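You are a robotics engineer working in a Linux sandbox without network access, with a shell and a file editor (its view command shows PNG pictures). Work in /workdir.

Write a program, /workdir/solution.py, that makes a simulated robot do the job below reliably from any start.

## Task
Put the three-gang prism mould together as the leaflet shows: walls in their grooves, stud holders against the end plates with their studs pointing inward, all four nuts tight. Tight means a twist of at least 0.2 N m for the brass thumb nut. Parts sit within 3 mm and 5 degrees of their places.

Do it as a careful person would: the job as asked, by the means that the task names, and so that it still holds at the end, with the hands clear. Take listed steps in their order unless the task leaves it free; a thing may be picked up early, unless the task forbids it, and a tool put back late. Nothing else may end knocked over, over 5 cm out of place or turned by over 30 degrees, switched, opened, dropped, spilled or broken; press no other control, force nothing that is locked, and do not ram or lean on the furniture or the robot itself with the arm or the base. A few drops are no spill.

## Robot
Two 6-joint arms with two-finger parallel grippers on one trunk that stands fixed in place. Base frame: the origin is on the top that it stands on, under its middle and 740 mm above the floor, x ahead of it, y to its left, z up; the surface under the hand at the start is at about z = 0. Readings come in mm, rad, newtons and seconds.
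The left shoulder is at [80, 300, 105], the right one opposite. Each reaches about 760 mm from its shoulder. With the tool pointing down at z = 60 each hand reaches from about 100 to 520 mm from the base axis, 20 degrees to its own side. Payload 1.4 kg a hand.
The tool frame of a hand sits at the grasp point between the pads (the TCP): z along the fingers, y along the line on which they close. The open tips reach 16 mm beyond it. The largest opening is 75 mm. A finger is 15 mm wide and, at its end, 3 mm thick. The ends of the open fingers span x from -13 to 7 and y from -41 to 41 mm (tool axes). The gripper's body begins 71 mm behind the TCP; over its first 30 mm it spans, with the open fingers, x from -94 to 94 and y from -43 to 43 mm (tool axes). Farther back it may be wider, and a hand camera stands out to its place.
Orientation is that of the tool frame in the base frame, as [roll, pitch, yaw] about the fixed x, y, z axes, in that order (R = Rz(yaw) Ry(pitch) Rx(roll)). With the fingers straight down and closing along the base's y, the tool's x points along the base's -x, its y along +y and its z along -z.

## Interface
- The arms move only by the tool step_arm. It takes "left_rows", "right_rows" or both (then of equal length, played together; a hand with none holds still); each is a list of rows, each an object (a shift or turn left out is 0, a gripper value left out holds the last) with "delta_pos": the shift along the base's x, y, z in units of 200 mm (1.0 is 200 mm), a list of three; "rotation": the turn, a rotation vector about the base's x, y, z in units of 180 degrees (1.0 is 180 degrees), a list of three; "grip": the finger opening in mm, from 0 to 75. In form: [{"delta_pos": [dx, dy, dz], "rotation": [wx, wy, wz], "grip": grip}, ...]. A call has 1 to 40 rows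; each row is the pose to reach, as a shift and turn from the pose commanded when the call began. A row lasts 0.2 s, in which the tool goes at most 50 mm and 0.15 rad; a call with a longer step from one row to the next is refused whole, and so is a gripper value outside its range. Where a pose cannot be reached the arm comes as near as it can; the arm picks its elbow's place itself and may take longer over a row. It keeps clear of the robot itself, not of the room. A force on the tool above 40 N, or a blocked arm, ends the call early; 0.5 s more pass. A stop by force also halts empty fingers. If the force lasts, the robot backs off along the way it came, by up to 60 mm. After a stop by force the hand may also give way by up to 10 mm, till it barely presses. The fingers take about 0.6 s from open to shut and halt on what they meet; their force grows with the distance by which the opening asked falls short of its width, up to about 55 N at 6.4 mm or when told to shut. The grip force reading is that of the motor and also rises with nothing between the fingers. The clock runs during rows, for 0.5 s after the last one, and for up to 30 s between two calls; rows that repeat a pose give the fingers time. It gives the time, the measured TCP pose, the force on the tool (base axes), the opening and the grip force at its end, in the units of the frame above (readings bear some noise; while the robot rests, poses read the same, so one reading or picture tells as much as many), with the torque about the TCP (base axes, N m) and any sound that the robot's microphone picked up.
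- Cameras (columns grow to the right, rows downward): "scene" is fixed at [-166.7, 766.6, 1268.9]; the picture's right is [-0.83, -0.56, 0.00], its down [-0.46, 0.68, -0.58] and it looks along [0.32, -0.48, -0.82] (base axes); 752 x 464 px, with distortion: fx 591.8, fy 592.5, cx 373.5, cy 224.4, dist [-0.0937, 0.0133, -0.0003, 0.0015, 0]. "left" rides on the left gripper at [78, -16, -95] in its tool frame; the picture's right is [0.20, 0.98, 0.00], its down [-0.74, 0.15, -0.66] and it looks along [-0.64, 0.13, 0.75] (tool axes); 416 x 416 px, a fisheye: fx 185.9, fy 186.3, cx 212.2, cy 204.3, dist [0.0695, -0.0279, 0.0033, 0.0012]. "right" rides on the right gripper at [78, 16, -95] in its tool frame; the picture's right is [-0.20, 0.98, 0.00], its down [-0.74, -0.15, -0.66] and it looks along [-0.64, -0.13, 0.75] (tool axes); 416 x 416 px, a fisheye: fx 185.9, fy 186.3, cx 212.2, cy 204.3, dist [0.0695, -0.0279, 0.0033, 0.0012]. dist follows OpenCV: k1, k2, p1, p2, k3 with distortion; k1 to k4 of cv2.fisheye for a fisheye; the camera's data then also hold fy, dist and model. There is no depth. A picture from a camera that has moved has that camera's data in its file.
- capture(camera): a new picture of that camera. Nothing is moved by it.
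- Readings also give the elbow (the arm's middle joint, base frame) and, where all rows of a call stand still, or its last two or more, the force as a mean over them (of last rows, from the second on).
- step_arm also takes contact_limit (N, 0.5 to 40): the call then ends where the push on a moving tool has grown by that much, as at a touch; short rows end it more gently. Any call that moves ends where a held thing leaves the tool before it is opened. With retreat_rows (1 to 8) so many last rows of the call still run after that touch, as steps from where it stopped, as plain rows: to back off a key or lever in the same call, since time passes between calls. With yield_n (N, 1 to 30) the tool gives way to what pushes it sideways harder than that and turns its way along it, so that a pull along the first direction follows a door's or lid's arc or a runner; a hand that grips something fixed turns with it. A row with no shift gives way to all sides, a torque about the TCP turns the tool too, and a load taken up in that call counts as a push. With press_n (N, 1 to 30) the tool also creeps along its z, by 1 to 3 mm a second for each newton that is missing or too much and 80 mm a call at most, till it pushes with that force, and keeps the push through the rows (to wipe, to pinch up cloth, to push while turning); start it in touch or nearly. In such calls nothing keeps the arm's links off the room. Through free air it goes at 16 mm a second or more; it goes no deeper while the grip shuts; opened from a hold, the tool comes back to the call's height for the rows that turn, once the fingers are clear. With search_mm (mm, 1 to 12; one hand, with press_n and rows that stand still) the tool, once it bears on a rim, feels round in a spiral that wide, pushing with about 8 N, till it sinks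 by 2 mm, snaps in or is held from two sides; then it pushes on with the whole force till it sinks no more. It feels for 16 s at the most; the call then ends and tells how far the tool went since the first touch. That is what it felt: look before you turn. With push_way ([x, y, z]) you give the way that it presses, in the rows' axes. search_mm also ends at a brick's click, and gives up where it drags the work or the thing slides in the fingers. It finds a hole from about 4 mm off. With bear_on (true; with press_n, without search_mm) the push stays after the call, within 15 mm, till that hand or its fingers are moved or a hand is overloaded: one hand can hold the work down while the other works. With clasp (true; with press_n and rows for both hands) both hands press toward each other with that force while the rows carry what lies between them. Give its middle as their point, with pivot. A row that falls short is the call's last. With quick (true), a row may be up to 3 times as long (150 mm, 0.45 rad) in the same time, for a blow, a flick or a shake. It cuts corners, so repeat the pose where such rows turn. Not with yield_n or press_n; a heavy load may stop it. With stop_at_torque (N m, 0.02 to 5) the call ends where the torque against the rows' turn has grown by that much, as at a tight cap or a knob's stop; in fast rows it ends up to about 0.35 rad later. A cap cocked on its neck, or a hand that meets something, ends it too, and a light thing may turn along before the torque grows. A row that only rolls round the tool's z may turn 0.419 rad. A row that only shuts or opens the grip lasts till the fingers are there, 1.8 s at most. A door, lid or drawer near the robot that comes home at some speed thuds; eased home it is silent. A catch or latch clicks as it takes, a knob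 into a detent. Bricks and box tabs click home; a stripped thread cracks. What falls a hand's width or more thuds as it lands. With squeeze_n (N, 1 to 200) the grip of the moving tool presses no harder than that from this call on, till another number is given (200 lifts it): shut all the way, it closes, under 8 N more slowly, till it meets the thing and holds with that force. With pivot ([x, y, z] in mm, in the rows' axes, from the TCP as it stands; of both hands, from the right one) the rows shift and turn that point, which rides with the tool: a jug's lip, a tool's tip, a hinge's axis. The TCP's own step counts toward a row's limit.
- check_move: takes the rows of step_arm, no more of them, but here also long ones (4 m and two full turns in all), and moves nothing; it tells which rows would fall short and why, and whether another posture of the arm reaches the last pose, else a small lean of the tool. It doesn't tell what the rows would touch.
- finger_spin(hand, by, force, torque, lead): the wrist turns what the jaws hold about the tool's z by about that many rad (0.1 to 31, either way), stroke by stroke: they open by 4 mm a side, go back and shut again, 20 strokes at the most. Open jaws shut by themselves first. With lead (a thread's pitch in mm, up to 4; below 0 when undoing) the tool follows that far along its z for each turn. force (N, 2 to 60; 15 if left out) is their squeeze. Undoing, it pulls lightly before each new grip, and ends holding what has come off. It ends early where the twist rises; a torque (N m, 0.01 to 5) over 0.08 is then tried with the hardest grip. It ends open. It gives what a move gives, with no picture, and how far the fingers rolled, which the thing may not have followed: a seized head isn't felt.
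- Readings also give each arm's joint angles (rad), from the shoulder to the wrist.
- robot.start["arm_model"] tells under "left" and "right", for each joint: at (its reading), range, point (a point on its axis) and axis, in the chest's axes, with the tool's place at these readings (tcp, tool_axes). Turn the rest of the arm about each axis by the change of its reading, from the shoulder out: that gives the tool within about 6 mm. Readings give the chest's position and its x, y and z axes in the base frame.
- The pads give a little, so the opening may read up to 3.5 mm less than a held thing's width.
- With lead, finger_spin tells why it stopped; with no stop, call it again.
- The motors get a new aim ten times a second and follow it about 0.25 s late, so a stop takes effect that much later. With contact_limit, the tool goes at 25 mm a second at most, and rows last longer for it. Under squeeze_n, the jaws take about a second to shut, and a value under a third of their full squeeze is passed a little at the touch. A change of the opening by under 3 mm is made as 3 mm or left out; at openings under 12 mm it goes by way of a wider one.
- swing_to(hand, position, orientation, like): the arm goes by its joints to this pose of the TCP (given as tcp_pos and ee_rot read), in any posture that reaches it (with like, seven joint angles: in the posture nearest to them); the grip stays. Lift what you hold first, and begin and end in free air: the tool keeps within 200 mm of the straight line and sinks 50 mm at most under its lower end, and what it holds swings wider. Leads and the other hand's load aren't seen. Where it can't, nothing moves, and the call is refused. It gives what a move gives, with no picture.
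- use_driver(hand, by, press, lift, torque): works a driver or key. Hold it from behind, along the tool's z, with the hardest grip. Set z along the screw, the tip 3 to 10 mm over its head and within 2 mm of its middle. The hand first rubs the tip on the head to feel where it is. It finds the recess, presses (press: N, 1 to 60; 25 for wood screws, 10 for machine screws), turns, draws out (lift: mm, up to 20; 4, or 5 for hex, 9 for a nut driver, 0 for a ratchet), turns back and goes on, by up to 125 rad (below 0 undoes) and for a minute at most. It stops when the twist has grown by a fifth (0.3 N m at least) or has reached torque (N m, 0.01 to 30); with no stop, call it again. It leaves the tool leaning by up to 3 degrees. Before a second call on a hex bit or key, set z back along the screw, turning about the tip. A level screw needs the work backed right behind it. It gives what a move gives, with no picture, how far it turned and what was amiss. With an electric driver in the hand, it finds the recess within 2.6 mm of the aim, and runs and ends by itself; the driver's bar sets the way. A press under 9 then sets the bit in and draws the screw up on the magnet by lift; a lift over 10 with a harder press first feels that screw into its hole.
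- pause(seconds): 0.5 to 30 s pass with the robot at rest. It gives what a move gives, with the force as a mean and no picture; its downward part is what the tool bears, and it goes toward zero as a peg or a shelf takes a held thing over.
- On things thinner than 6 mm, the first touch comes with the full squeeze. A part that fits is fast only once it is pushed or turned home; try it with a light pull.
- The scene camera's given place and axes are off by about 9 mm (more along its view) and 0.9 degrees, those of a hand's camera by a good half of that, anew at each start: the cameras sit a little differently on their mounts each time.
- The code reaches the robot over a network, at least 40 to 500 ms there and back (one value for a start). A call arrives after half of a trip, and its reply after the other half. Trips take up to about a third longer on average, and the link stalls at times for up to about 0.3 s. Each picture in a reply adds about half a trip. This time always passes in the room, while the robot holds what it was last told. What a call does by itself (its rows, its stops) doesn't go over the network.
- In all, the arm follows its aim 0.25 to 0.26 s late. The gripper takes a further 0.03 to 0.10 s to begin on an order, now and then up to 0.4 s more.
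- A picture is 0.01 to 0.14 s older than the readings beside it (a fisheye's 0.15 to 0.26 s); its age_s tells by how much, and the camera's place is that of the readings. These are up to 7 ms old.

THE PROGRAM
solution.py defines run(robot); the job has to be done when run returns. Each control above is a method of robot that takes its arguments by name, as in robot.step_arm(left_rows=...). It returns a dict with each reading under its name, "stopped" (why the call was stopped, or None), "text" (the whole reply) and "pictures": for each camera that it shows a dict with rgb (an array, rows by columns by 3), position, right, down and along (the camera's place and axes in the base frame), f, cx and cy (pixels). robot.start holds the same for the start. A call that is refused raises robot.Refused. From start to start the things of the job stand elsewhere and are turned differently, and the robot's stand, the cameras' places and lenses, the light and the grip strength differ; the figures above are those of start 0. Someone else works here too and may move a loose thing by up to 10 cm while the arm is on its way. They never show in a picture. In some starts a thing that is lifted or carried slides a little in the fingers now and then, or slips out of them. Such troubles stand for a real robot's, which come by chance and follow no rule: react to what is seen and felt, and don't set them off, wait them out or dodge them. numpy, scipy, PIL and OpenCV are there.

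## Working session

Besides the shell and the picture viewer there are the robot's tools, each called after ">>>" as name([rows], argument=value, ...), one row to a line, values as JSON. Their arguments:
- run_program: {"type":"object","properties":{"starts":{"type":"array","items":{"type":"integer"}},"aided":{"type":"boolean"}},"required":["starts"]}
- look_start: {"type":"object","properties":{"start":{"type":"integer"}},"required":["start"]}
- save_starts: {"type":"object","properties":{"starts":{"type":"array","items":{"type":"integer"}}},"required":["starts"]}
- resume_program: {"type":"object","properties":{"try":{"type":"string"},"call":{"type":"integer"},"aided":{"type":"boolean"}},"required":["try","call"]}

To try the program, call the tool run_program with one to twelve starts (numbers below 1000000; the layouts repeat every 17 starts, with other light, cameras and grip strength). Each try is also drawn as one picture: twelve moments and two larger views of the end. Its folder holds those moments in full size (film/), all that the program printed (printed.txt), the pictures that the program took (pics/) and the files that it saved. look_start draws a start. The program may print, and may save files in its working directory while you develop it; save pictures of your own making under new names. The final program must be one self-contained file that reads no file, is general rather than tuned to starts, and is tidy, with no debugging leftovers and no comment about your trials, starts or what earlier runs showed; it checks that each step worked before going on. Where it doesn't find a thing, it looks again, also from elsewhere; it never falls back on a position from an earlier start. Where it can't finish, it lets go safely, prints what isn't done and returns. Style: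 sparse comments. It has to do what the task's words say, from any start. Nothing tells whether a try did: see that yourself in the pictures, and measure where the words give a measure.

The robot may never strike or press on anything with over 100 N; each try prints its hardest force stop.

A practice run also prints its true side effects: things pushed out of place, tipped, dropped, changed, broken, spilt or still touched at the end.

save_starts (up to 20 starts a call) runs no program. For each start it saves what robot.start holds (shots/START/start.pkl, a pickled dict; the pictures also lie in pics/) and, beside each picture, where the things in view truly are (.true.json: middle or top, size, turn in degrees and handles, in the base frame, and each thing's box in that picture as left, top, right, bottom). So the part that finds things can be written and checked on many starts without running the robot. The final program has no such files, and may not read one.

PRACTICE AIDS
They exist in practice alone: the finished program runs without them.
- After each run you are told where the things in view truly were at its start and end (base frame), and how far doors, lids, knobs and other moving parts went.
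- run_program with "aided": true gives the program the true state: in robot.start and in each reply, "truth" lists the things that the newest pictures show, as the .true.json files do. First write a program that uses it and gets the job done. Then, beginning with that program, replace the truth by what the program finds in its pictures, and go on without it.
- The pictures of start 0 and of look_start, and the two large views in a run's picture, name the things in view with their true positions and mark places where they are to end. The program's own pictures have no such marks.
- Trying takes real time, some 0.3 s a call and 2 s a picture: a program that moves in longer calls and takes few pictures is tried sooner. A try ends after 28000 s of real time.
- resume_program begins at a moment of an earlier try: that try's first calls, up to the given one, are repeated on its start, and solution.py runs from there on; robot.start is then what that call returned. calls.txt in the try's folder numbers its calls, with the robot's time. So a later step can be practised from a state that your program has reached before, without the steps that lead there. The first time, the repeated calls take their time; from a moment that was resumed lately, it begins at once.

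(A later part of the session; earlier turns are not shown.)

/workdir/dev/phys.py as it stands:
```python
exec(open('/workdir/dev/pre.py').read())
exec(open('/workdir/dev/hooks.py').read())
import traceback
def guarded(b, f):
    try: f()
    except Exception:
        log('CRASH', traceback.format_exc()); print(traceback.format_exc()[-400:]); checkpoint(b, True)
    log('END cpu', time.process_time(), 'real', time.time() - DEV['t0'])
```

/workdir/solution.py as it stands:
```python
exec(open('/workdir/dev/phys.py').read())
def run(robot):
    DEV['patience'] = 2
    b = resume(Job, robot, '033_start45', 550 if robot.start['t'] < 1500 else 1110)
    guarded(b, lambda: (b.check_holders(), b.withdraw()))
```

```bash
cd /workdir; cat src/g_handle.py
```

```text
# ---------------------------------------------------------------- taking hold and letting go

def height_over(kind, pose, tool):
    """How far the tool must rise for its fingertips to be well over the part."""
    tips = apply(tool, [(x, 0, z) for x, _, z in FINGER_OUTLINE])[:, 2].min()
    return apply(pose, corners_of(kind))[:, 2].max() - tips + 11


def gripped(kind, held):
    """The pose near this one in which the part lies square between the pads."""
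    middle, R = apply(held, middle_of(kind)), held[:3, :3]
    face = R[:, np.argmax(np.abs(R[1]))]
    face = unit(Y - R[:, 2] * R[1, 2]) if kind == "nut" else face * np.sign(face[1])
    return frame(middle * (1, 0, 1), rot(np.cross(face, Y)) @ R) @ frame(-middle_of(kind))


class Handler(Survey):
    def reach(self, arm, T, speed=80.0, tries=3, within=0.8):
        """Brings the tool straight to a nearby pose, making up for friction."""
        goal = arm.posture(T)
        lever = np.linalg.norm(arm.chain.jacobian(goal)[:3], axis=0) + 90
        for _ in range(tries):
            miss = goal - arm.q
            way, drag = np.sign(miss), arm.drag(goal)
            off = np.abs(miss) * lever > within / 2
            if np.abs(miss * lever).max() < within:
                break
            if np.abs(miss * lever).max() > 12:
                path = arm.solve(np.array([blend(arm.pose(), T, t) for t in (0.25, 0.5, 0.75, 1)]))[0]
                arm.glide(arm.aim_for(path) + 0.9 * drag * way * off, speed, rest=1)
            else:
                lag = (arm.aim - arm.aim_for(arm.q)) * way
                arm.play([arm.aim + off * (miss + way * np.where(lag > 0.6 * drag, 0, 0.9 * drag - lag))] * 2)
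        log("  reach", gap(arm.pose(), T) / (1, 1, 1, DEG, DEG, DEG))  # dbg

    def lift(self, arm, rise, speed=80.0):
        self.reach(arm, arm.pose(self.raised(arm, arm.q, arm.pose()[2, 3] + rise)), speed, tries=1)

    def sight(self, arm, part, view, last, spread):
        """A resting part's pose as this arm sees it."""
        for widen in (1, 3):
            fit = Fit([view], [(part.shape, last)], widen * spread, apply(last, middle_of(part.kind)), self.scenery(part), seek=4)
            show("sight " + part.kind, view, fit)  # dbg
            log("sight", part.kind, fit.nudge[:3], fit.nudge[3:] / DEG, fit.support, fit.seen)  # dbg
            if fit.support > 0.6 and fit.seen > 15:
                return fit.moved(last)
        self.lose(part)
        raise Trouble("the %s is not where it was" % KINDS[part.kind].name)

    def pick(self, arm, part, grasp, width):
        """Takes hold of a part and lifts it a little, unless a close look at it calls for another plan."""
        planned = part.pose
        over = Z * height_over(part.kind, planned, planned @ grasp)
        room = lambda: room_for(hand_balls(arm.name, width + 8), (part.pose @ grasp)[None], self.obstacles(part), False)[0]
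        arm.grip(width + 8 + 2 * np.clip(room() - 3, 0, 8))
        self.travel(arm, arm.hover(shifted(planned @ grasp, over), 12))
        view = self.look(arm)
        if not self.review(view, apply(planned, middle_of(part.kind)), part):
            return
        if room() < 0.5 or arm.solve(part.pose @ grasp)[1] < 0.02:
            return
        if arm.opening > width + 11 + 2 * max(room() - 3, 0):
            arm.grip(width + 8 + 2 * max(room() - 3, 0))
        lean = np.r_[0, 0, 0, part.pose[:3, 0] * 3 * DEG * (part.kind == "holder")]
        seen = self.sight(arm, part, view, part.pose, joined(prior((3, 3, 3.5), (0.6, 0.6, 2)), lean[:, None]))
        self.reach(arm, shifted(seen @ grasp, over), tries=1)
        seen = self.sight(arm, part, self.look(arm), seen, prior(2, (0.4, 0.4, 1)))
        for _ in range(2):
            self.reach(arm, seen @ grasp, within=1.5)
            seen = self.sight(arm, part, self.look(arm), seen, prior(1.8, (0.4, 0.4, 0.8)))
            log("before closing", gap(arm.pose(), seen @ grasp)[:3])  # dbg
            if np.linalg.norm(gap(arm.pose(), seen @ grasp)[:3]) < 3:
                break
        held = inv(arm.pose()) @ seen
        arm.grip(0)
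        log("closed", arm.width, arm.reply[arm.name + "_grasp_force"])  # dbg
        if not -3 < arm.width - width < 1.5:
            arm.grip(max(arm.width, width) + 8)
            self.lose(part)
            raise Trouble("the fingers missed the %s" % KINDS[part.kind].name)
        arm.take(part, gripped(part.kind, held))
        part.handled = True
        self.lift(arm, 25, 50)
        self.sight_held(arm, self.look(arm))

    def sight_held(self, arm, view):
        """Finds how the part lies in the fingers, in which it may have slid."""
        part, tool = arm.part, arm.pose()
        if arm.width < 3:
            raise Trouble("the %s has left the fingers" % KINDS[part.kind].name)
        R, start = np.kron(np.eye(2), tool[:3, :3]), tool @ arm.taken
        others = [(p.shape, p.pose) for p in self.mould() if p is not self.base]
        fit = Fit([view], [(part.shape, start)], R @ prior((2, 1, 2), (0.6, 1, 0.6)), tool[:3, 3], others)
        if fit.support < 0.75:
            wide = Fit([view], [(part.shape, start)], R @ prior((6, 1, 6), (0.6, 7, 0.6)), tool[:3, 3], others, seek=6)
            log("held wide", (R.T @ wide.nudge) / (1, 1, 1, DEG, DEG, DEG), wide.support, wide.merit, fit.merit)  # dbg
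            if wide.merit > fit.merit + 0.1 and wide.support > 0.6:
                fit = wide
                arm.take(part, inv(tool) @ wide.moved(start))
        log("held", (R.T @ fit.nudge) / (1, 1, 1, DEG, DEG, DEG), fit.support, fit.seen, "at", arm.held[:3, 3])  # dbg
        show("held " + part.kind, view, fit)  # dbg
        if fit.support > 0.45:
            arm.held = inv(tool) @ fit.moved(start)
        part.pose = tool @ arm.held
        return fit.support > 0.45

    def sight_mould(self, arm, view, last=None, slack=1.0, without=None, proof=0.8):
        """The base plate's pose as this arm sees it; the mould is noted anew if it has been moved."""
        tool, start = arm.pose(), self.base.pose if last is None else last
        mould = [p for p in self.mould() if p is not without]
        others = self.scenery(*mould)

        def fitted(base, spread, seek):
            fit = Fit([view], [(p.shape, base @ inv(self.base.pose) @ p.pose) for p in mould], spread, tool[:3, 3], others, seek=seek)
            log("mould", fit.nudge[:3], fit.nudge[3:] / DEG, fit.support, fit.seen)  # dbg
            show("mould", view, fit)  # dbg
            return fit.support * (fit.seen > 30), fit.moved(base)

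        moved = lambda T: np.linalg.norm(gap(self.base.pose, T)[:2]) > 11 or abs(gap(self.base.pose, T)[5]) > 3.5 * DEG
        loose = lambda base: joined(2 * ARM_SLACK, about(prior((8, 8, 0), (0, 0, 3)), base[:3, 3], tool[:3, 3]))
        support, seen = fitted(start, slack * ARM_SLACK, 3)
        if support < 0.6:
            support, seen = max((support, seen), fitted(start, loose(start), 8), key=lambda entry: entry[0])
        if support < 0.5 or support < proof + 0.2 and moved(seen):
            near = view.open - blot(view, view.open.copy(), start[None, :3, 3], 110)
            for _, T in Hunt(view, "base", lambda _: 0, self.rng).run(view.open if not near.any() else near, count=5000)[:4]:
                T = T @ frame(turn=Z * np.pi * (T[:3, 0] @ start[:3, 0] < 0))
                support, seen = max((support, seen), fitted(T, loose(T), 5), key=lambda entry: entry[0])
        if support < (proof if moved(seen) else 0.5):
            raise Trouble("the mould is not to be made out")
        if moved(seen):
            log("MOULD MOVED", gap(self.base.pose, seen))  # dbg
            self.base.pose = flat_pose(seen[0, 3], seen[1, 3], 0, yaw_of(seen))
            for part in self.mould()[1:]:
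                part.pose = self.base.pose @ part.seat
        return seen

    def offset(self, arm, seat, base=None, slack=1.0):
        """The base plate as the arm sees it, and how far the held part is from a seat on it."""
        view = self.look(arm)
        if not self.sight_held(arm, view) and base is None:
            raise Trouble("the %s is not to be made out in the fingers" % KINDS[arm.part.kind].name)
        if base is None:
            arm.take(arm.part, arm.held)
        base = self.sight_mould(arm, view, base, slack)
        d = gap(seat, inv(base) @ arm.pose() @ arm.held)
        log("OFFSET", d[:3], d[3:] / DEG, arm.force)  # dbg
        return base, d

    def come_over(self, arm, seat, start):
        """Carries the held part to a pose over its seat, and gives the base plate as the arm sees it there."""
        for _ in range(3):
            self.travel(arm, arm.hover(shifted(self.base.pose @ start @ inv(arm.held), -6 * Z), 6), 150)
            base, d = self.offset(arm, start)
            if np.linalg.norm(d[:2]) < 12 and np.abs(d[3:]).max() < 4 * DEG:
                break
        tool = seat[None] @ inv(arm.held)
        if arm.solve(base @ tool)[1][0] < 0 or room_for(hand_balls(arm.name, arm.width), self.base.pose @ tool, self.obstacles(arm.part))[0] < -1.5:
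            raise Blocked("the %s cannot be set in as it is held" % KINDS[arm.part.kind].name)
        return base

    def line_up(self, arm, seat, height):
        """Brings the held part just over the mouth of its seat, each time from the same side of every joint's friction."""
        base = self.come_over(arm, seat, shifted(seat, Z * (height + 18)))
        J = arm.chain.jacobian(arm.q)
        side = np.array([1, np.sign(J[2, 1]), np.sign(J[2, 2]), -np.sign(J[2, 2]) * np.sign(J[3:, 2] @ J[3:, 3]),
                         -np.sign(J[:2, 0] @ J[:2, 4]), -np.sign(J[5, 0] * J[5, 5])])
        lag = -side * arm.drag(arm.q)
        for attempt in range(5):
            goal = arm.posture(base @ shifted(seat, Z * (height + (3.5 if attempt else 10))) @ inv(arm.held))
            stroke = side * (2 * arm.drag(goal) + 0.013)
            arm.play([arm.aim_for(goal) + lag + stroke * t for t in (1, 1, 0.6, 0.3, 0.1, 0, 0)])
            base, d = self.offset(arm, seat, base, 0.5)
            if d[2] > height + 1.5 or not attempt:
                lag = np.clip(arm.aim - arm.aim_for(arm.q), -0.08, 0.08)
            if np.linalg.norm(d[:2]) + 80 * abs(d[5]) * (arm.part.kind != "nut") < 1.2 and d[2] < height + 7 and np.abs(d[3:5]).max() < 0.012:
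                break
        return base, d

    def dip(self, arm, seat):
        """Dips the held holder edgewise into its bay and turns it square, which centres it between the walls."""
        stage = lambda angle, z: seat @ frame((0, 9 * abs(angle), z), Z * angle)
        angles = np.array([55, -55, 45, -45, 35, -35]) * DEG
        tools = np.array([self.base.pose @ stage(angle, 30) for angle in angles]) @ inv(arm.held)
        costs = hold_costs(arm, tools, self.obstacles(arm.part), 30, arm.width) - 5 * np.abs(angles)
        if costs.min() == np.inf:
            raise Blocked("there is no room to turn a stud holder over its bay")
        angle = angles[np.argmin(costs)]
        base = self.come_over(arm, seat, stage(angle, HEIGHT + 18))
        for _ in range(3):
            self.reach(arm, base @ stage(angle, HEIGHT + 5) @ inv(arm.held), tries=2)
            base, d = self.offset(arm, stage(angle, HEIGHT + 5), base, 0.5)
            if np.linalg.norm(d[:2]) < 2.5:
                break
        self.reach(arm, base @ stage(angle, HEIGHT - 11) @ inv(arm.held), 40, tries=2)
        path = np.array([arm.posture(base @ stage(a, HEIGHT - 11) @ inv(arm.held)) for a in np.linspace(angle, 0, 8)])
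        arm.glide((arm.aim_for(path) + 0.9 * arm.drag(path) * np.sign(np.gradient(path, axis=0)))[1:], 100, rest=1)
        log("DIP", angle / DEG, gap(seat, inv(base) @ arm.pose() @ arm.held) / (1, 1, 1, DEG, DEG, DEG), arm.force)  # dbg
        return base, np.r_[0, 0, HEIGHT - 11, 0, 0, 0]

    def wiggle(self, arm, radius=4.5, turns=3, grow=1.0):
        """Presses the held part lightly on what is under it while it goes round in a ring that grows or shrinks, and yaws to and fro."""
        t = np.r_[np.zeros(3), np.linspace(0, 1, 11 * turns), 1]
        size = np.where(t % 1 > 0, 0.75 + grow * (t - 0.5) / 2, 0)
        phase = 2 * np.pi * turns * t
        d = size[:, None] * np.c_[radius * np.cos(phase), radius * np.sin(phase), np.zeros((len(t), 3)), 0.016 * np.sin(1.4 * phase)]
        arm.press([arm.chain.inverse(nudged(arm.chain.forward(arm.aim), row))[0] for row in d], 1.5)

    def insert(self, arm, seat):
        """Lowers the held part all the way into a seat; gives the base plate as the arm sees it, and the part's offset."""
        K, holder = KINDS[arm.part.kind], arm.part.kind == "holder"
        for attempt in range(4):
            base, d = self.dip(arm, seat) if holder else self.line_up(arm, seat, K.depth)
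            for push in range(4):
                self.wiggle(arm, grow=-1.5 if holder else 1)
                before, (base, d) = min(d[2], K.depth), self.offset(arm, seat, base)
                log("RESULT", arm.part.kind, attempt, push, d[:3], d[3:] / DEG)  # dbg
                stalled, lean = d[2] > before - 2, np.abs(d[3:5]).max() / (2 if holder else 1)
                astray = np.linalg.norm(d[:2]) > (12 if holder else 4.5)
                if d[2] < (5.5 if stalled else 2.5) and lean < 2.5 * DEG and not astray:
                    return base, d
                if stalled or astray or lean > 3.5 * DEG:
                    break
                self.reach(arm, base @ shifted(seat, Z * (d[2] + 2)) @ inv(arm.held), tries=1)
            self.lift(arm, K.depth + 18 - d[2], 50)
        raise Trouble("the %s does not go in" % K.name)

    def let_go(self, arm, pose, seat=None, spare=10, clear=5):
        part, rise = arm.part, height_over(arm.part.kind, arm.pose() @ arm.held, arm.pose())
        part.pose, part.seat = pose, seat
        arm.take(None, None)
        arm.grip(arm.width + spare)
        self.lift(arm, rise + clear)

    def set_down(self, arm, pose):
        """Stands the held part at a place, unless a look shows that this is not free."""
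        part = arm.part
        self.travel(arm, arm.hover(shifted(pose, 15 * Z) @ inv(arm.held), 7), 150)
        view = self.look(arm)
        self.sight_held(arm, view)
        if not self.review(view, pose[:3, 3]) or room_for(part_balls(part.kind, 0), shifted(pose, Z)[None], self.obstacles(part), False)[0] < 0.5:
            raise Blocked("the place for the %s is not free" % KINDS[part.kind].name)
        self.reach(arm, shifted(pose, 6 * Z) @ inv(arm.held), tries=2)
        arm.press([arm.aim] * 9, 3)
        T = arm.pose() @ arm.held
        log("set down", gap(pose, T) / (1, 1, 1, DEG, DEG, DEG))  # dbg
        self.let_go(arm, nudged(pose, gap(pose, T) * (1, 1, 0, 0, 0, 1)))

    # ------------------------------------------------------------ choosing arms and grasps

    def hold_table(self, part, pose, lift, spare, strain=5):
        """The twins of a pose of the part, and for each arm, twin and grasp what it costs to hold the part so."""
        K, poses = KINDS[part.kind], twins(part.kind, pose)
        return poses, np.array([hold_costs(arm, poses[:, None] @ K.grasps, self.obstacles(part), lift, K.widths + spare, strain) for arm in self.arms])

    def holds(self, part, pose, lift, spare):
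        """For each arm and grasp, the least cost of holding the part at this pose, varied after setbacks, and the twin that goes with it."""
        poses, costs = self.hold_table(part, pose, lift, spare)
        whim = self.setbacks * (self.rng.random() + self.rng.random((2, 1)) + self.rng.random(costs[:, 0].shape))
        return costs.min(1) + KINDS[part.kind].costs / 2 + whim, poses[costs.argmin(1)]

    def strokes(self, nut, pose):
        """For each arm and grasp, the longest clockwise turn of a nut at this pose, and the twin at which it starts."""
        for strain in (2.5, 0):
            poses, costs = self.hold_table(nut, pose, 20, 20, strain)
            free, spans = costs < 1.2, np.zeros(costs.shape)
            run = free
            for step in range(1, 19):
                run = run & np.roll(free, step, 1)
                spans += run * 10 * DEG
            if spans.max() > 1.3:
                break
        return spans.max(1), poses[(spans - 0.01 * np.minimum(costs, 9)).argmax(1)]

    def seat_holds(self, part, seat):
        K = KINDS[part.kind]
        if part.kind == "nut":
            spans, poses = self.strokes(part, self.base.pose @ seat)
            return np.where(spans > 1, 3 / np.maximum(spans, 1), np.inf) + K.costs, poses
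        costs, poses = self.holds(part, self.base.pose @ seat, K.depth + 14, 5)
        return np.where(K.widths > 7, costs + 2 * K.costs, np.inf), poses

    def spots(self, part, rest):
        """Poses in which a part can be put down on the table or on the bare base plate."""
        poses = [flat_pose(x, y, 0, yaw * DEG) for x in range(110, 520, 30) for y in range(-480, 481, 30) for yaw in range(0, 360, 20)]
        if part.kind == "end":
            poses += [self.base.pose @ flat_pose(x, 0, PLATE, yaw * DEG) for x in (-30, 0, 30) for yaw in (70, 90, 110, 250, 270, 290)]
        poses, feet = np.array(poses), apply(rest, part_balls(part.kind, 0)[:, :3])
        feet = np.c_[feet, np.zeros(len(feet))][feet[:, 2] < 1][::3]
        poses = poses[self.on_bench(apply(poses, feet[:, :3]), 50).all(1)]
        room = np.concatenate([room_for(feet, chunk, self.obstacles(part, self.base), False) for chunk in np.array_split(poses, 20)])
        off_plate = room_for(feet, poses, [(self.base.shape.boxes, self.base.pose)], False)
        return poses[(room > 20) & ((off_plate > 20) | (poses[:, 2, 3] > 0))] @ rest

    def best_spot(self, part, rest, *legs):
        """Where to put a part down so that it costs least to hold it in one way, as (cost, arm, grasp, opening), of each leg."""
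        def costs(poses, obstacles):
            return [np.array([cost + hold_costs(arm, poses @ grasp, obstacles, 45, opening) for cost, arm, grasp, opening in leg]) for leg in legs]

        spots = self.spots(part, rest)
        reach = sum(c.min(0) for c in costs(spots, None))
        order = np.argsort(reach)[:np.isfinite(reach).sum()]
        for chosen in (order[:400:5], order[1::len(order) // 300 + 1]) if len(order) > 1 else ():
            tables = costs(spots[chosen], self.obstacles(part))
            total = sum(c.min(0) for c in tables) + self.setbacks * self.rng.random(len(chosen))
            best = np.argmin(total)
            if np.isfinite(total[best]):
                return total[best], spots[chosen[best]], np.argmin(tables[0][:, best])
        return np.inf, None, 0

    def relay(self, part, here, starts, rest, onward):
        """The best move of a part to a place from which it can be taken on in one of the onward ways."""
        K = KINDS[part.kind]
        here = np.where(room_for(hand_balls("left", 30), rest @ K.grasps, []) > 1.2, here, np.inf)
        ways = [(a, g) for a in (0, 1) for g in np.argsort(here[a])[:6] if np.isfinite(here[a, g])]
        if not ways or not onward:
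            return (np.inf,)
        cost, spot, first = self.best_spot(part, rest, [(here[a, g], self.arms[a], K.grasps[g], K.widths[g] + 8) for a, g in ways], onward)
        return cost + 4, part, starts[ways[first]], *ways[first], spot, False

    def plan(self, kind, seat):
        """The next move towards filling a seat: the part, the arm, the grasp's number, where it goes, and whether that is the seat."""
        K, parts = KINDS[kind], [p for p in self.parts if p.kind == kind and p.seat is None]
        if not parts:
            return None
        there, goals = self.seat_holds(parts[0], seat)
        heres = sorted([(part, *self.holds(part, part.pose, 45, 8)) for part in parts], key=lambda entry: entry[1].min())
        options = []
        for part, here, starts in heres:
            a, g = np.unravel_index(np.argmin(here + there), here.shape)
            options.append((here[a, g] + there[a, g], part, starts[a, g], a, g, goals[a, g], True))
        onward = [(there[a, g], self.arms[a], K.grasps[g], K.widths[g] + 8) for a in (0, 1) for g in np.argsort(there[a])[:6] if there[a, g] < np.inf]
        for part, here, starts in heres[:3]:
            if min(option[0] for option in options) > here.min() + there.min() + 4:
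                options.append(self.relay(part, here, starts, np.eye(4), onward))
        if kind == "holder" and min(option[0] for option in options) == np.inf:
            steep = K.grasps[(K.widths < 7) & (K.grasps[:, 2, 2] < -0.5)]
            onward = [(0, arm, inv(ON_BACK) @ twin @ grasp, 14) for arm in self.arms for twin in twins(kind, ON_BACK) for grasp in steep]
            options += [self.relay(part, here, starts, ON_BACK, onward) for part, here, starts in heres[:2]]
        best = min(options, key=lambda option: option[0])
        if best[0] == np.inf:
            return None
        cost, part, part.pose, a, g, goal, final = best
        log("PLAN", kind, cost, self.arms[a].name, part.pose[:3, 3], K.grasps[g][:3, 2], goal[:3, 3], final, np.array([o[0] for o in options]))  # dbg
        return part, self.arms[a], g, goal, final
```

```bash
cd /workdir; cat src/h_job.py
```

```text
# ---------------------------------------------------------------- the job

# Torques at the hand (N m); both leave a margin over the nuts' 0.2 N m for the friction of the joints.
TIGHT, FIRM = 0.45, 0.35
# A holder as it is first let go in its bay, and one that has fallen onto its stud, in the frame of its seat.
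LOOSE_HOLDER = frame((0, 13.5, 0))
FALLEN_HOLDER = frame((0, 4, 0), -48 * DEG * X) @ frame((0, -4, 0))


class Stuck(Exception):
    """The job cannot go on."""


class Job(Handler):
    def place(self, arm, goal, grasp):
        """Puts the held part into its seat, given in the base plate's frame."""
        part = arm.part
        if part.kind == "nut":
            self.start_thread(arm, goal)
            return
        base, d = self.insert(arm, goal)
        if part.kind == "holder":
            self.draw_home(arm, part, grasp, self.stand(arm, goal, base, d))
        else:
            self.let_go(arm, self.base.pose @ goal, goal)
            self.inspect(arm, part, base)

    def seen_around(self, base, part):
        """The rest of the mould, where a view shows the base plate."""
        return [(p.shape, base @ inv(self.base.pose) @ p.pose) for p in self.mould() if p is not part]

    def inspect(self, arm, part, base):
        """Checks by a look that a part that has been let go lies in its seat."""
        view = self.look(arm)
        base = self.sight_mould(arm, view, base, without=part)
        T = base @ part.seat
        fit = Fit([view], [(part.shape, T)], prior(1, 0.5), apply(T, middle_of(part.kind)), self.seen_around(base, part))
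        show("inspect", view, fit)  # dbg
        log("INSPECT", part.kind, fit.nudge[:3], fit.nudge[3:] / DEG, fit.support, fit.seen)  # dbg
        if fit.seen > 20 and fit.support < 0.55 or np.linalg.norm(fit.nudge[:3]) > 5:
            self.lose(part)
            raise Trouble("the %s does not lie in its seat" % KINDS[part.kind].name)

    def audit(self):
        """Looks down on the mould, to note it anew if it has been moved and to find holders that have left their places."""
        holders = [part for part in self.mould() if part.kind == "holder" and part.fast]
        marks = [(x, y, 40) for x in (-92, -50, 50, 92) for y in (-72, -30, 30, 72)]
        for attempt in range(5):
            arms = sorted(self.arms, key=lambda arm: np.linalg.norm(self.base.pose[:3, 3] - arm.chain.point[0]) + 100 * arm.parked)
            arm = next((arm for arm in arms if arm.part), arms[attempt % 2])
            view = self.overlook(arm, apply(self.base.pose, marks), (230, 330) if attempt % 3 else (160, 220))
            if not view:
                continue
            try:
                base = self.sight_mould(arm, view, proof=0.6)
            except Trouble:
                continue
            for holder in holders[:]:
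                astray = self.astray(view, base, holder)
                if astray is not None:
                    holder.fast = not astray
                    holders.remove(holder)
            if not holders or arm.part or attempt > 2:
                return
        raise Trouble("the mould is not to be made out from above")

    # ------------------------------------------------------------ stud holders

    def astray(self, view, base, holder):
        """Whether a view from over the mould shows a holder fallen over or off its end plate; None if it does not tell."""
        T, others = base @ holder.seat, self.seen_around(base, holder)
        back = apply(T @ FALLEN_HOLDER, [(x, y, z) for x in (-12, -6, 0, 6, 12) for y, z in ((2, 39.5), (-2, 39.5), (-4.5, 36), (-4.5, 32))])
        beyond = back + 60 * unit(back - view.pose[:3, 3])
        back = back[~hidden(beyond, view, [(BARE_HOLDER, T @ frame((0, 3, 0)))]) & view.shows(view.pixels(back), view.open)]
        fallen = share(view, "brass", back, others, None) if len(back) > 5 else None
        if fallen is None:
            return None
        fit = Fit([view], [(holder.shape, T)], np.kron(np.eye(2), T[:3, :3]) @ prior((0.5, 3, 0.3), (0, 0, 1)), T[:3, 3], others, seek=4)
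        show("holder", view, fit)  # dbg
        log("AUDIT", holder.seat[:2, 3], fallen, len(back), fit.nudge[:3] @ T[:3, :3], fit.support, fit.seen)  # dbg
        return fallen > 0.4 or fit.support > 0.6 and fit.nudge[:3] @ T[:3, 1] > 2.2

    def stand(self, arm, goal, base, d):
        """Lets go of a holder in its bay, far enough from the end plate for the finger between them to touch neither."""
        for _ in range(2):
            if abs(d[0]) < 2.5:
                break
            self.reach(arm, base @ shifted(goal, Z * (d[2] + 1)) @ inv(arm.held), tries=2)
            base, d = self.offset(arm, goal, base, 0.5)
        log("STAND", d[:3], d[3:] / DEG, d[:3] @ goal[:3, 1])  # dbg
        self.let_go(arm, self.base.pose @ goal, goal @ inv(LOOSE_HOLDER), 10 + np.clip(d[:3] @ goal[:3, 1], -3, 2), 20)
        return base

    def backing(self, holder):
        """The width of a holder with its end plate, or of the clamp bar that lies over both."""
        return 30 if self.occupant("bar", seats("bar")[int(holder.seat[0, 3] < 0)]) else 22

    def pinch(self, arm, holder, aims, openings):
        """Grips a holder with its end plate, slowly, as a jolt would topple its neighbours, and notes whether they met."""
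        width = self.backing(holder)
        arm.play(aims, width + np.array(openings), squeeze_n=200)
        arm.grip(width + np.array([6, 3, 0, -3, -6]))
        log("PINCH", arm.width, arm.force)  # dbg
        show("pinched", self.look(arm))  # dbg
        if -2 < arm.width - width < 0.8:
            holder.pose, holder.fast = self.base.pose @ holder.seat, True
        arm.grip(max(arm.width, width) + 14)
        self.lift(arm, 42)

    def draw_home(self, arm, holder, grasp, base):
        """Draws a holder that stands in its bay against the end plate."""
        tool = holder.seat @ frame((0, 3 - self.backing(holder) / 2, -2.5)) @ grasp
        self.reach(arm, shifted(base @ tool, 42 * Z), tries=1)
        arm.grip(68)
        base = self.sight_mould(arm, self.look(arm), base)
        self.reach(arm, base @ tool, within=1.5)
        self.pinch(arm, holder, [arm.aim] * 6, (30, 24, 18, 15, 12, 9))

    def set_up(self, holder):
        """Raises a holder that may have fallen over, with a finger that follows the arc of its upper edge, and draws it home."""
        width, (sweeps, costs) = self.backing(holder), bay_grasps(19)
        start, middle = [holder.seat @ frame((0, y, 0)) @ sweeps for y in (37 - width, 3 - width / 2)]
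        costs = costs + [hold_costs(arm, self.base.pose @ [start, middle], self.obstacles(holder), 52, 75).sum(0) for arm in self.arms]
        a, g = np.unravel_index(np.argmin(costs + self.setbacks * self.rng.random(costs.shape)), costs.shape)
        log("SET UP", holder.seat[:2, 3], costs.min(1))  # dbg
        if costs[a, g] == np.inf or self.setbacks > 3:
            self.lose(holder)
            raise Trouble("a stud holder cannot be set against its end plate")
        arm, start, middle = self.arms[a], start[g], middle[g]
        arm.grip(75)
        self.travel(arm, arm.hover(shifted(self.base.pose @ start, 54 * Z), 6))
        base = self.sight_mould(arm, self.look(arm), without=holder)
        self.reach(arm, shifted(base @ start, 36 * Z), tries=2)
        base = self.sight_mould(arm, self.look(arm), base, without=holder)
        self.reach(arm, base @ start, 50)
        self.reach(arm, shifted(base @ middle, 2 * Z), 25, tries=2)
        openings = np.arange(72 - width, 8, -3)
        path = np.array([arm.posture(shifted(base @ middle, Z * rise)) for rise in np.sqrt(39 ** 2 - (openings / 2) ** 2) - 28])
        self.pinch(arm, holder, arm.aim_for(path) + 0.9 * arm.drag(path) * np.sign(path[-1] - path[0]), openings)
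        if not holder.fast:
            raise Trouble("a stud holder does not sit against its end plate")

    # ------------------------------------------------------------ nuts

    def arc(self, arm, nut, tool, axis, span):
        """Commands that screw the tool clockwise about an upright axis, as far as there is room, and the lead that friction asks for."""
        turns = np.linspace(0, span, int(span / 0.36) + 2)
        tools = np.array([shifted(turned(tool, axis, -Z * turn), -Z * turn / (2 * np.pi)) for turn in turns])
        path, room = arm.solve(tools)
        free = (room > 0.06) & (room_for(hand_balls(arm.name, 26), tools, self.obstacles(nut, *self.mould())) > 0)
        path = path[:max(2, np.argmin(np.r_[free[1:], False]) + 1)]
        return path, 0.8 * FRICTION * np.sign(np.gradient(path, axis=0))

    def start_thread(self, arm, seat):
        """Sets the held nut on its stud and turns it until a light pull shows that the thread has caught."""
        nut, depth = arm.part, KINDS["nut"].depth
        for attempt in range(4):
            base, d = self.line_up(arm, seat, depth)
            self.wiggle(arm, 2.5, 2)
            base, d = self.offset(arm, seat, base)
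            log("RESULT nut", attempt, d[:3], d[3:] / DEG)  # dbg
            if np.linalg.norm(d[:2]) < 3 and d[2] < depth + 1 + attempt and np.abs(d[3:5]).max() < 5 * DEG:
                path, lead = self.arc(arm, nut, shifted(arm.pose(), -1.3 * Z), apply(arm.pose() @ arm.held, middle_of("nut")), 3.1)
                arm.play(np.vstack([path + lead, path[-1]]), quick=True)
                low, rest = arm.pose()[2, 3], arm.aim
                up = arm.solve(shifted(arm.pose(), 6 * Z))[0]
                arm.play([up + FRICTION * np.sign(up - arm.q)] * 2)
                log("PULL", arm.pose()[2, 3] - low, arm.force, len(path))  # dbg
                if arm.pose()[2, 3] - low < 3:
                    arm.play([rest] * 2)
                    self.let_go(arm, self.base.pose @ seat, seat, 16)
                    return
            self.lift(arm, 18, 50)
        raise Trouble("a thumb nut does not catch its thread")

    def nut_height(self, arm, nut, base):
        """The base plate as the arm sees it, and how far a nut on its stud is over the clamp bar."""
        view = self.look(arm)
        base = self.sight_mould(arm, view, base, without=nut)
        T = shifted(base @ nut.seat, 3 * Z)
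        fit = Fit([view], [(nut.shape, T)], prior((0.3, 0.3, 3), 0), T[:3, 3], seek=4)
        show("nut", view, fit)  # dbg
        log("nut height", fit.nudge[:3] + (0, 0, 3), fit.support, fit.seen)  # dbg
        if fit.support < 0.45:
            self.lose(nut)
            raise Trouble("a thumb nut is not on its stud")
        return base, fit.nudge[2] + 3

    def twist(self, arm, axis):
        """The torque (N m) that the hand meets about an upright axis."""
        return arm.reply[arm.name + "_torque"][2] + np.cross(arm.pose()[:3, 3] - axis, arm.force)[2] / 1000

    def snug(self, arm, axis):
        """Turns a nut in small steps with a hard grip; True if it takes the wanted torque."""
        arm.grip(0)
        tool, aim, angle, twists = arm.pose(), arm.aim - arm.q, 0.0, [0.0]
        while angle < 0.5 and twists[-1] < TIGHT:
            angle += 0.04 + 0.06 * ramp(twists[-1], 0.35, 0.1)
            arm.play([arm.solve(turned(tool, axis, -Z * angle))[0] + aim] * 2)
            twists.append(self.twist(arm, axis))
        log("SNUG", angle, np.array(twists), gap(tool, arm.pose())[5], arm.force, arm.width, arm.reply[arm.name + "_grasp_force"])  # dbg
        return max(twists) > FIRM and sorted(twists)[-2] > 0.7 * FIRM

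    def tighten(self, nut, down=False):
        """Runs a nut down stroke by stroke, unless it is down, and makes it tight."""
        K = KINDS["nut"]
        spans, starts = self.strokes(nut, nut.pose)
        a, g = np.unravel_index(np.argmax(spans - K.costs + self.setbacks * self.rng.random(spans.shape) * (spans > 1)), spans.shape)
        arm, span, tool = self.arms[a], spans[a, g], inv(self.base.pose) @ starts[a, g] @ K.grasps[g]
        log("TIGHTEN", arm.name, span, K.grasps[g][:3, 2])  # dbg
        if span < 0.5:
            raise Trouble("a thumb nut is out of reach")
        arm.grip(44, 20)
        self.travel(arm, arm.hover(shifted(self.base.pose @ tool, 28 * Z), 8))
        base, height = self.nut_height(arm, nut, None)
        for stroke in range(int(60 / span) + 4):
            if stroke % 5 == 0 or down:
                self.reach(arm, shifted(base @ tool, Z * max(height, 0)), tries=2)
                base, height = self.nut_height(arm, nut, base)
            axis, start = (base @ nut.seat)[:3, 3], shifted(base @ tool, Z * max(height, 0))
            if down and height < 2.5:
                self.reach(arm, start, tries=2)
                nut.fast = self.snug(arm, axis)
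                arm.grip(44, 20)
                if nut.fast:
                    self.lift(arm, 36)
                    return
                self.reach(arm, start, 200, tries=1)
            path, lead = self.arc(arm, nut, start, axis, span)
            arm.play(arm.aim, 0)
            if not 22 < arm.width < 27:
                raise Trouble("the fingers missed a thumb nut")
            down = not arm.play(np.vstack([(path + lead)[1:], (path + lead)[-1]]), quick=True, stop_at_torque=0.15)
            log("STROKE", stroke, down, height, self.twist(arm, axis), arm.force, arm.width, len(path))  # dbg
            done = np.argmin(np.abs(path - arm.q).sum(1))
            arm.play(np.vstack([arm.aim, arm.aim, (path - lead)[done::-1]]), 44, quick=True)
            height -= span / (2 * np.pi) * done / (len(path) - 1)
        raise Trouble("a thumb nut does not get tight")

    # ------------------------------------------------------------ the order of work, and what is done about troubles

    def occupant(self, kind, seat):
        return next((p for p in self.parts if p.kind == kind and p.seat is not None and
                     np.linalg.norm(apply(p.seat, middle_of(kind)) - apply(seat, middle_of(kind))) < 5), None)

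    def filled(self, kind, seat):
        part = self.occupant(kind, seat)
        return part is not None and (part.fast or kind not in ("holder", "nut"))

    def advance(self, kind, seat, down=False):
        """Makes one move towards filling a seat."""
        part = self.occupant(kind, seat)
        if part:
            return self.tighten(part, down) if kind == "nut" else self.set_up(part)
        seat = seat @ LOOSE_HOLDER if kind == "holder" else seat
        move = self.plan(kind, seat)
        for _ in range(2):
            if not move:
                self.parts = [p for p in self.parts if p.kind not in KINDS or p.seat is not None]
                self.survey([])
                move = self.plan(kind, seat)
        if not move:
            raise Stuck("there is no %s in sight that can be brought to its place" % KINDS[kind].name)
        part, arm, g, goal, final = move
        goal = inv(self.base.pose) @ goal if final else goal
        self.pick(arm, part, KINDS[kind].grasps[g], KINDS[kind].widths[g])
        if arm.part and final:
            self.place(arm, goal, KINDS[kind].grasps[g])
        elif arm.part:
            self.set_down(arm, goal)
        elif self.hints:
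            self.search()

    def rise(self, arm):
        """Lifts a hand out of wherever it is, and leaves behind a part that is held fast there."""
        if arm.part and arm.width < 3:
            arm.part.pose = arm.pose() @ arm.held
            self.lose(arm.part)
            arm.take(None, None)
        if not arm.part and arm.opening < arm.width - 3:
            arm.grip(arm.width + 10)
        if arm.part:
            part, start = arm.part, arm.pose()
            T = inv(self.base.pose) @ start @ arm.held
            seat = min(seats(part.kind), key=lambda seat: np.linalg.norm((seat - T)[:3, 3]))
            if part.kind == "nut" and np.linalg.norm((seat - T)[:2, 3]) < 8 and T[2, 3] < STUD_TOP + 3:
                self.let_go(arm, self.base.pose @ seat, seat, 16)
            else:
                self.lift(arm, 15, 30)
                if arm.pose()[2, 3] < start[2, 3] + 4:
                    self.reach(arm, start, tries=1)
                    self.let_go(arm, start @ arm.held)
                    self.lose(part)
        low = apply(arm.pose(), self.balls(arm)[:, :3])[:, 2].min()
        self.lift(arm, max((85 if self.floor(arm.pose()[None, :2, 3])[0] >= PLATE else 55) - low, 5), 50)

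    def put_away(self, arm):
        """Stands down what a hand holds."""
        rest = ON_BACK if arm.part.kind == "holder" and abs(arm.held[2, 1]) > 0.85 else np.eye(4)
        grasp = inv(arm.held)
        under = max(2 - room_for(hand_balls(arm.name, arm.width + 10), (rest @ grasp)[None], [])[0], 0)
        spot = self.best_spot(arm.part, rest, [(0, arm, shifted(grasp, under * rest[2, :3]), arm.width + 10)])[1]
        if spot is None:
            raise Trouble("there is no place to put the %s down" % KINDS[arm.part.kind].name)
        self.set_down(arm, spot)

    def clear_hands(self):
        """Gets both hands clear and empty, with a look at the mould if one of them was near it."""
        for arm in [arm for arm in self.arms if not arm.parked]:
            near = np.linalg.norm((arm.pose() - self.base.pose)[:2, 3]) < 200
            self.rise(arm)
            if near and self.upset:
                self.upset = False
                self.audit()
            if arm.part:
                self.put_away(arm)

    def persist(self, step, done, tries):
        """Repeats a step until it is done, getting clear after each trouble."""
        trouble, self.setbacks = Trouble("a step does not come to an end"), 0
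        for _ in range(tries):
            if done():
                return
            try:
                if self.upset and self.top:
                    self.clear_hands()
                    if self.hints:
                        self.search()
                self.upset = False
                step()
            except Trouble as caught:
                trouble, self.upset, self.setbacks = caught, True, self.setbacks + 1
                log("TROUBLE", caught)  # dbg
            checkpoint(self) if self.top else 0  # dbg
        if not done():
            raise Stuck(trouble)

    def prepare(self):
        self.fold_up()
        self.get_bearings()
        self.survey(self.views[:])

    def fill(self, kind):
        for seat in seats(kind):
            self.persist(lambda: self.advance(kind, seat), lambda: self.filled(kind, seat), 12)

    def check_holders(self):
        """Looks the holders over and sets them right, until all are seen in their places."""
        for _ in range(4):
            looks = []
            self.persist(lambda: looks.append(self.audit()), lambda: looks, 3)
            if all(self.filled("holder", seat) for seat in seats("holder")):
                return
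            self.fill("holder")

    def assemble(self):
        for kind in KINDS:
            self.fill(kind)
            if kind in ("holder", "bar"):
                self.check_holders()
        # Drawing down one end of a bar may ease the nut at its other end.
        for seat in seats("nut")[::2]:
            self.occupant("nut", seat).fast = False
            self.persist(lambda: self.advance("nut", seat, True), lambda: self.filled("nut", seat), 6)
        self.check_holders()

    def withdraw(self):
        """Leaves both hands empty and clear of the work."""
        for _ in range(3):
            try:
                if self.top:
                    self.clear_hands()
                for arm in sorted(self.arms, key=lambda arm: arm.parked):
                    self.park(arm)
                return
            except Trouble:
                continue
        for arm in self.arms:
            if arm.part:
                for _ in range(2):
                    arm.press([arm.aim] * 30, 3)
                self.let_go(arm, arm.pose() @ arm.held)

    def work(self):
        try:
            self.persist(self.prepare, lambda: self.top and not self.unseen, 3)
            self.assemble()
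        except Stuck as reason:
            print("The mould is not finished: %s." % reason)
            for kind in KINDS:
                count = sum(not self.filled(kind, seat) for seat in seats(kind))
                if count:
                    print("Not in place%s: %d x %s" % (" and tight" * (kind == "nut"), count, KINDS[kind].name))
        else:
            print("The mould is put together and its four nuts are tight.")
        try:
            self.withdraw()
        except Trouble as trouble:
            print("The hands are not clear: %s." % trouble)


def run(robot):
    Job(robot).work()
```

```bash
cd /workdir; cat dev/hooks.py; cat dev/pre.py; cat dev/mock.py; cat dev/build.py; ls runs | tail -30; nproc; free -g
```

```text
# development hooks: logging, annotated pictures, checkpoints
import os, pickle, time, re
cv2.setNumThreads(1)
np.set_printoptions(precision=2, suppress=True, linewidth=200, legacy='1.25')
DEV = dict(calls=0, t=0.0, n=0, t0=time.time(), trace=[])
def fmt(a): return '%.2f' % a if isinstance(a, (float, np.floating)) else str(a)
def log(*a):
    if a[0] == 'TROUBLE':
        DEV['troubles'] = DEV.get('troubles', 0) + 1
        if DEV['troubles'] > DEV.get('patience', 14): raise RuntimeError('too many troubles: %s' % a[1])
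    with open('log.txt', 'a') as f: print('[%d %.0fs]' % (DEV['calls'], DEV['t']), *map(fmt, a), file=f)
def pack(view):
    d = {k: v for k, v in vars(view).items() if k not in ('image', 'fields', 'rgb', 'mask', 'clear', 'cache', 'open', 'colours', 'ridges', 'tints')}
    d['rgb'] = cv2.imencode('.png', view.rgb)[1]; d['mask'] = cv2.imencode('.png', view.mask)[1]; d['clear'] = cv2.imencode('.png', view.clear)[1]; d['open'] = cv2.imencode('.png', view.open)[1]; return d
def unpack(d):
    v = View.__new__(View); vars(v).update(d); v.rgb = cv2.imdecode(d['rgb'], 1); v.mask = cv2.imdecode(d['mask'], 0); v.clear = cv2.imdecode(d.get('clear', d['mask']), 0); v.hand = d.get('hand', []); v.open = cv2.imdecode(d.get('open', d['mask']), 0)
    return v
def show(tag, view, *fits, parts=(), **extra):
    os.makedirs('dbg', exist_ok=True); DEV['n'] += 1
    name = 'dbg/%04d_%s' % (DEV['calls'], tag.replace(' ', '_'))
    while os.path.exists(name + '.jpg'): name += '+'
    im = up(view.rgb, 2)
    for f in fits:
        for k, e in enumerate(f.edges):
            if e.view is view: draw_fit(im, f, 2, k)
    draw_parts(im, view, list(parts), 2)
    label(im, name[4:] + ' ' + ' '.join('%.2f/%d' % (f.support, f.seen) for f in fits))
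    cv2.imwrite(name + '.jpg', im, [cv2.IMWRITE_JPEG_QUALITY, 88])
    pickle.dump(dict(view=pack(view), fits=[dict(f.args, nudge=f.nudge) for f in fits], **extra), open(name + '.pkl', 'wb'))
_fit_init = Fit.__init__
def _init(self, views, parts, spread, pivot, others=(), **kw):
    _fit_init(self, views, parts, spread, pivot, others, **kw)
    name = lambda s: next((k for k, v in SHAPES.items() if v is s), None)
    self.args = dict(parts=[(name(s), T) for s, T in parts], spread=spread, pivot=pivot, others=[(name(s), T) for s, T in others], kw=kw)
Fit.__init__ = _init
class Spy:
    def __init__(s, robot): s._r = robot; s.start = robot.start; s.Refused = robot.Refused
    def __getattr__(s, k):
        f = getattr(s._r, k)
        def call(**kw):
            o = f(**kw); DEV['calls'] += 1; DEV['t'] = o.get('t', DEV['t'])
            if o.get('truth'): DEV['truth'] = o['truth']
            if o.get('stopped'): log('STOPPED', o['stopped'])
            extra = [l for l in o.get('text', '').split('\n') if l and not re.match(r'(t:|left_|right_|chest |left joints|right joints|truth|picture|\[image)', l)]
            if extra and k != 'capture': log('TEXT', ' | '.join(extra)[:600])
            return o
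        return call
def checkpoint(job, views=False):
    r = job.robot; job.robot = None
    for a in job.arms: a.robot = None
    import copy
    state = dict(calls=DEV['calls'], arms=[{k: v for k, v in vars(a).items() if k not in ('chain', 'part', 'reply', 'view')} for a in job.arms],
                 holds=[job.parts.index(a.part) if a.part else None for a in job.arms],
                 parts=[{k: v for k, v in vars(p).items() if k != 'shape'} for p in job.parts],
                 model=DEV['model'], views=[pack(v) for v in job.views] if views else [], rest={k: v for k, v in vars(job).items() if k not in ('robot', 'arms', 'parts', 'base', 'leaflet', 'sightings', 'views')})
    os.makedirs('ckpt', exist_ok=True); pickle.dump(state, open('ckpt/%d.pkl' % DEV['calls'], 'wb'))
    job.robot = r
    for a in job.arms: a.robot = r
    log('CHECKPOINT', DEV['calls'])
def restore(cls, robot, path):
    st = pickle.load(open(path, 'rb')); robot.start = dict(robot.start, **st['model']); DEV['model'] = st['model']
    job = cls(robot); DEV['calls'] = st['calls']; job.unseen = []; vars(job).update(st['rest']); job.views = [unpack(d) for d in st.get('views', [])]
    for d in st['parts']:
        p = Part(d['kind'], d['pose']); vars(p).update(d); job.parts.append(p)
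    job.base = [p for p in job.parts if p.kind == 'base'][0]; job.leaflet = [p for p in job.parts if p.kind == 'leaflet'][0]
    for a, d, h in zip(job.arms, st['arms'], st['holds']):
        vars(a).update(d); a.robot = robot; a.view = View(pickle.load(open('/workdir/shots/0/start.pkl', 'rb'))['pictures'][a.name]); mask_hand(a.view, a.mount, 75); a.part = None if h is None else job.parts[h]; a.fence[2:] = job.fixtures[1:]
    for p in job.parts:
        if hasattr(p, 'tight'): p.fast = p.tight or p.kind == 'holder' and p.seat is not None; del p.tight
    return job
def remember(robot): DEV['model'] = {k: v for k, v in robot.start.items() if k not in ('pictures', 'truth', 'text')}
def truth_world(job, things):
    for k, T, t in truth_parts(things):
        if k == 'base' and T[1, 0] < 0: T = T @ frame(turn=Z * np.pi)
        job.parts.append(Part(k, T))
    job.base = [p for p in job.parts if p.kind == 'base'][0]
    job.parts.append(Part('leaflet', job.base.pose @ frame((0, -125, 0), Z * np.pi) @ frame(turn=X * 60 * DEG) @ frame((0, 150, 0))))

def resume(cls, robot, run, call):
    b = restore(cls, Spy(robot), '/workdir/runs/%s/ckpt/%d.pkl' % (run, call))
    for a in b.arms: a.note(robot.start)
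    return b
def refit(path, k=0, **kw):
    d = pickle.load(open(path, 'rb')); v = unpack(d['view']); f = d['fits'][k]; S = lambda l: [(SHAPES[n], T) for n, T in l]
    return v, Fit([v], S(f['parts']), f['spread'], f['pivot'], S(f['others']), **dict(f['kw'], **kw)), d
def offline(cls, run, call):
    class R: start = pickle.load(open('/workdir/shots/0/start.pkl', 'rb')); Refused = Exception
    globals()['log'] = lambda *a: print(*map(fmt, a))
    return restore(cls, R(), '/workdir/runs/%s/ckpt/%d.pkl' % (run, call))
import os; os.environ["OMP_NUM_THREADS"]=os.environ["OPENBLAS_NUM_THREADS"]="1"
import sys,pickle,time,glob,json; sys.path.insert(0,'/workdir/dev')
from load import load; load(globals())
exec(open('/workdir/dev/viz.py').read())
np.set_printoptions(precision=2,suppress=True,linewidth=200)
def nominal(n):
    s=1 if n=='right' else -1
    al=unit(np.array([-.643,-.133*s,.7545])); ri=unit(np.array([-.203*s,.979,0])); ri=unit(ri-al*(al@ri))
    return frame((78,16*s,-95),np.stack([ri,np.cross(al,ri),al],1))
def readpose(o,n): return frame(o[n+'_tcp_pos'],Rotation.from_euler('xyz',o[n+'_ee_rot']).as_matrix())
def fit_mount(pics,n):
    p=dict(pics[0]); p['rgb']=np.mean([q['rgb'] for q in pics],0); v=View(p); v.pose=nominal(n)
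    f=Fit([v],[(finger_shape(75),np.eye(4))],prior(4.5,.3),(0,0,0),seek=6)
    return inv(f.moved(np.eye(4)))@nominal(n),f
# a kinematic stand-in for the robot, to catch slips in the code before a real try
exec(open('/workdir/dev/phys.py').read())
class Mock:
    Refused = type('Refused', (Exception,), {})
    def __init__(s, job): s.job = job; s.n = 0; s.rows = 0; s.q = {a.name: a.q.copy() for a in job.arms}; s.cmd = {a.name: a.chain.forward(a.aim) for a in job.arms}; s.w = {a.name: a.opening for a in job.arms}; s.stop = lambda a, g: g; s.trace = []
    def reply(s):
        o = dict(stopped=None, text=''); s.n += 1
        for a in s.job.arms:
            T = a.chain.forward(s.q[a.name]); q = np.zeros(7); q[a.chain.used] = s.q[a.name]
            o.update({a.name + k: v for k, v in {'_tcp_pos': T[:3, 3], '_ee_rot': Rotation.from_matrix(T[:3, :3]).as_euler('xyz'), '_joint angles': q, '_gripper_width': s.w[a.name], '_contact_force': np.zeros(3), '_torque': np.zeros(3), '_grasp_force': 0}.items()})
        return o
    def go(s, a, T):
        s.cmd[a.name] = T; q = a.chain.inverse(T)[0]; q = q + a.torques(q, own=False) / STIFFNESS; d = a.drag(q)
        s.q[a.name] = np.clip(s.q[a.name], q - d, q + d); s.trace.append((a.name, a.pose(s.q[a.name]), s.w[a.name]))
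    def step_arm(s, **kw):
        for a in s.job.arms:
            T0 = s.cmd[a.name]
            for r in kw.get(a.name + '_rows', []):
                s.rows += 1; s.go(a, nudged(T0, np.r_[np.array(r['delta_pos']) * 200, np.array(r['rotation']) * np.pi]))
                if 'grip' in r: s.w[a.name] = s.stop(a, r['grip'])
            if 'press_n' in kw and a.name + '_rows' in kw: s.go(a, shifted(s.cmd[a.name], -Z * s.sink(a)))
        return s.reply()
    def swing_to(s, hand, position, orientation, like):
        s.go([a for a in s.job.arms if a.name == hand][0], frame(position, Rotation.from_euler('xyz', orientation).as_matrix())); return s.reply()
def mocked(run, call):
    b = offline(Job, run, call); m = Mock(b); b.robot = m
    for a in b.arms: a.robot = m; a.note(m.reply())
    globals()['checkpoint'] = lambda *a: 0; globals()['show'] = lambda *a, **k: 0
    b.look = lambda arm=None: None; b.review = lambda *a: True; b.sight = lambda arm, part, *a: part.pose; b.sight_mould = lambda *a, **k: b.base.pose
    def held(arm, view): arm.part.pose = arm.pose() @ arm.held; return True
    b.sight_held = held; b.inspect = lambda *a: None
    def stop(a, g):
        if g > 0: return g
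        p = a.pose()[:3, 3]; near = min((x for x in b.parts if x.kind in KINDS), key=lambda x: np.linalg.norm(apply(x.pose, middle_of(x.kind)) - p))
        return 21.6 if a.opening == 0 and m.w[a.name] == 56 else KINDS[near.kind].widths[0]
    m.stop = stop
    def sink(a):
        T = a.pose() @ a.held; return apply(T, corners_of(a.part.kind))[:, 2].min() - (b.floor(T[None, :2, 3])[0] + dict(bar=40, nut=57).get(a.part.kind, 0))
    m.sink = sink
    return b, m
import glob,sys
head='''"""Puts the three-gang prism mould together.

The arms are calibrated on the base plate, the bench is surveyed with the hand cameras, and each part is then picked,
lined up and set in by fitting its edges to close pictures. The order is end plates, walls, stud holders, bars, nuts.
"""
'''
body=''.join(l for f in sorted(glob.glob('/workdir/src/*.py')) for l in open(f) if not l.rstrip().endswith('# dbg'))
open(sys.argv[1] if len(sys.argv)>1 else '/workdir/solution.py','w').write(head+body)
025_start0
026_start18
026_start20
027_start18
027_start20
027_start30
028_start18
028_start20
028_start29
028_start31
029_start34
029_start36
030_start34
030_start36
031_start34
032_start37
032_start38
032_start39
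032_start40
033_start41
033_start42
033_start43
033_start44
033_start45
033_start46
033_start47
033_start48
033_start49
034_start45
035_start45
2
               total        used        free      shared  buff/cache   available
Mem:               3           0           3           0           0           3
Swap:              0           0           0
```

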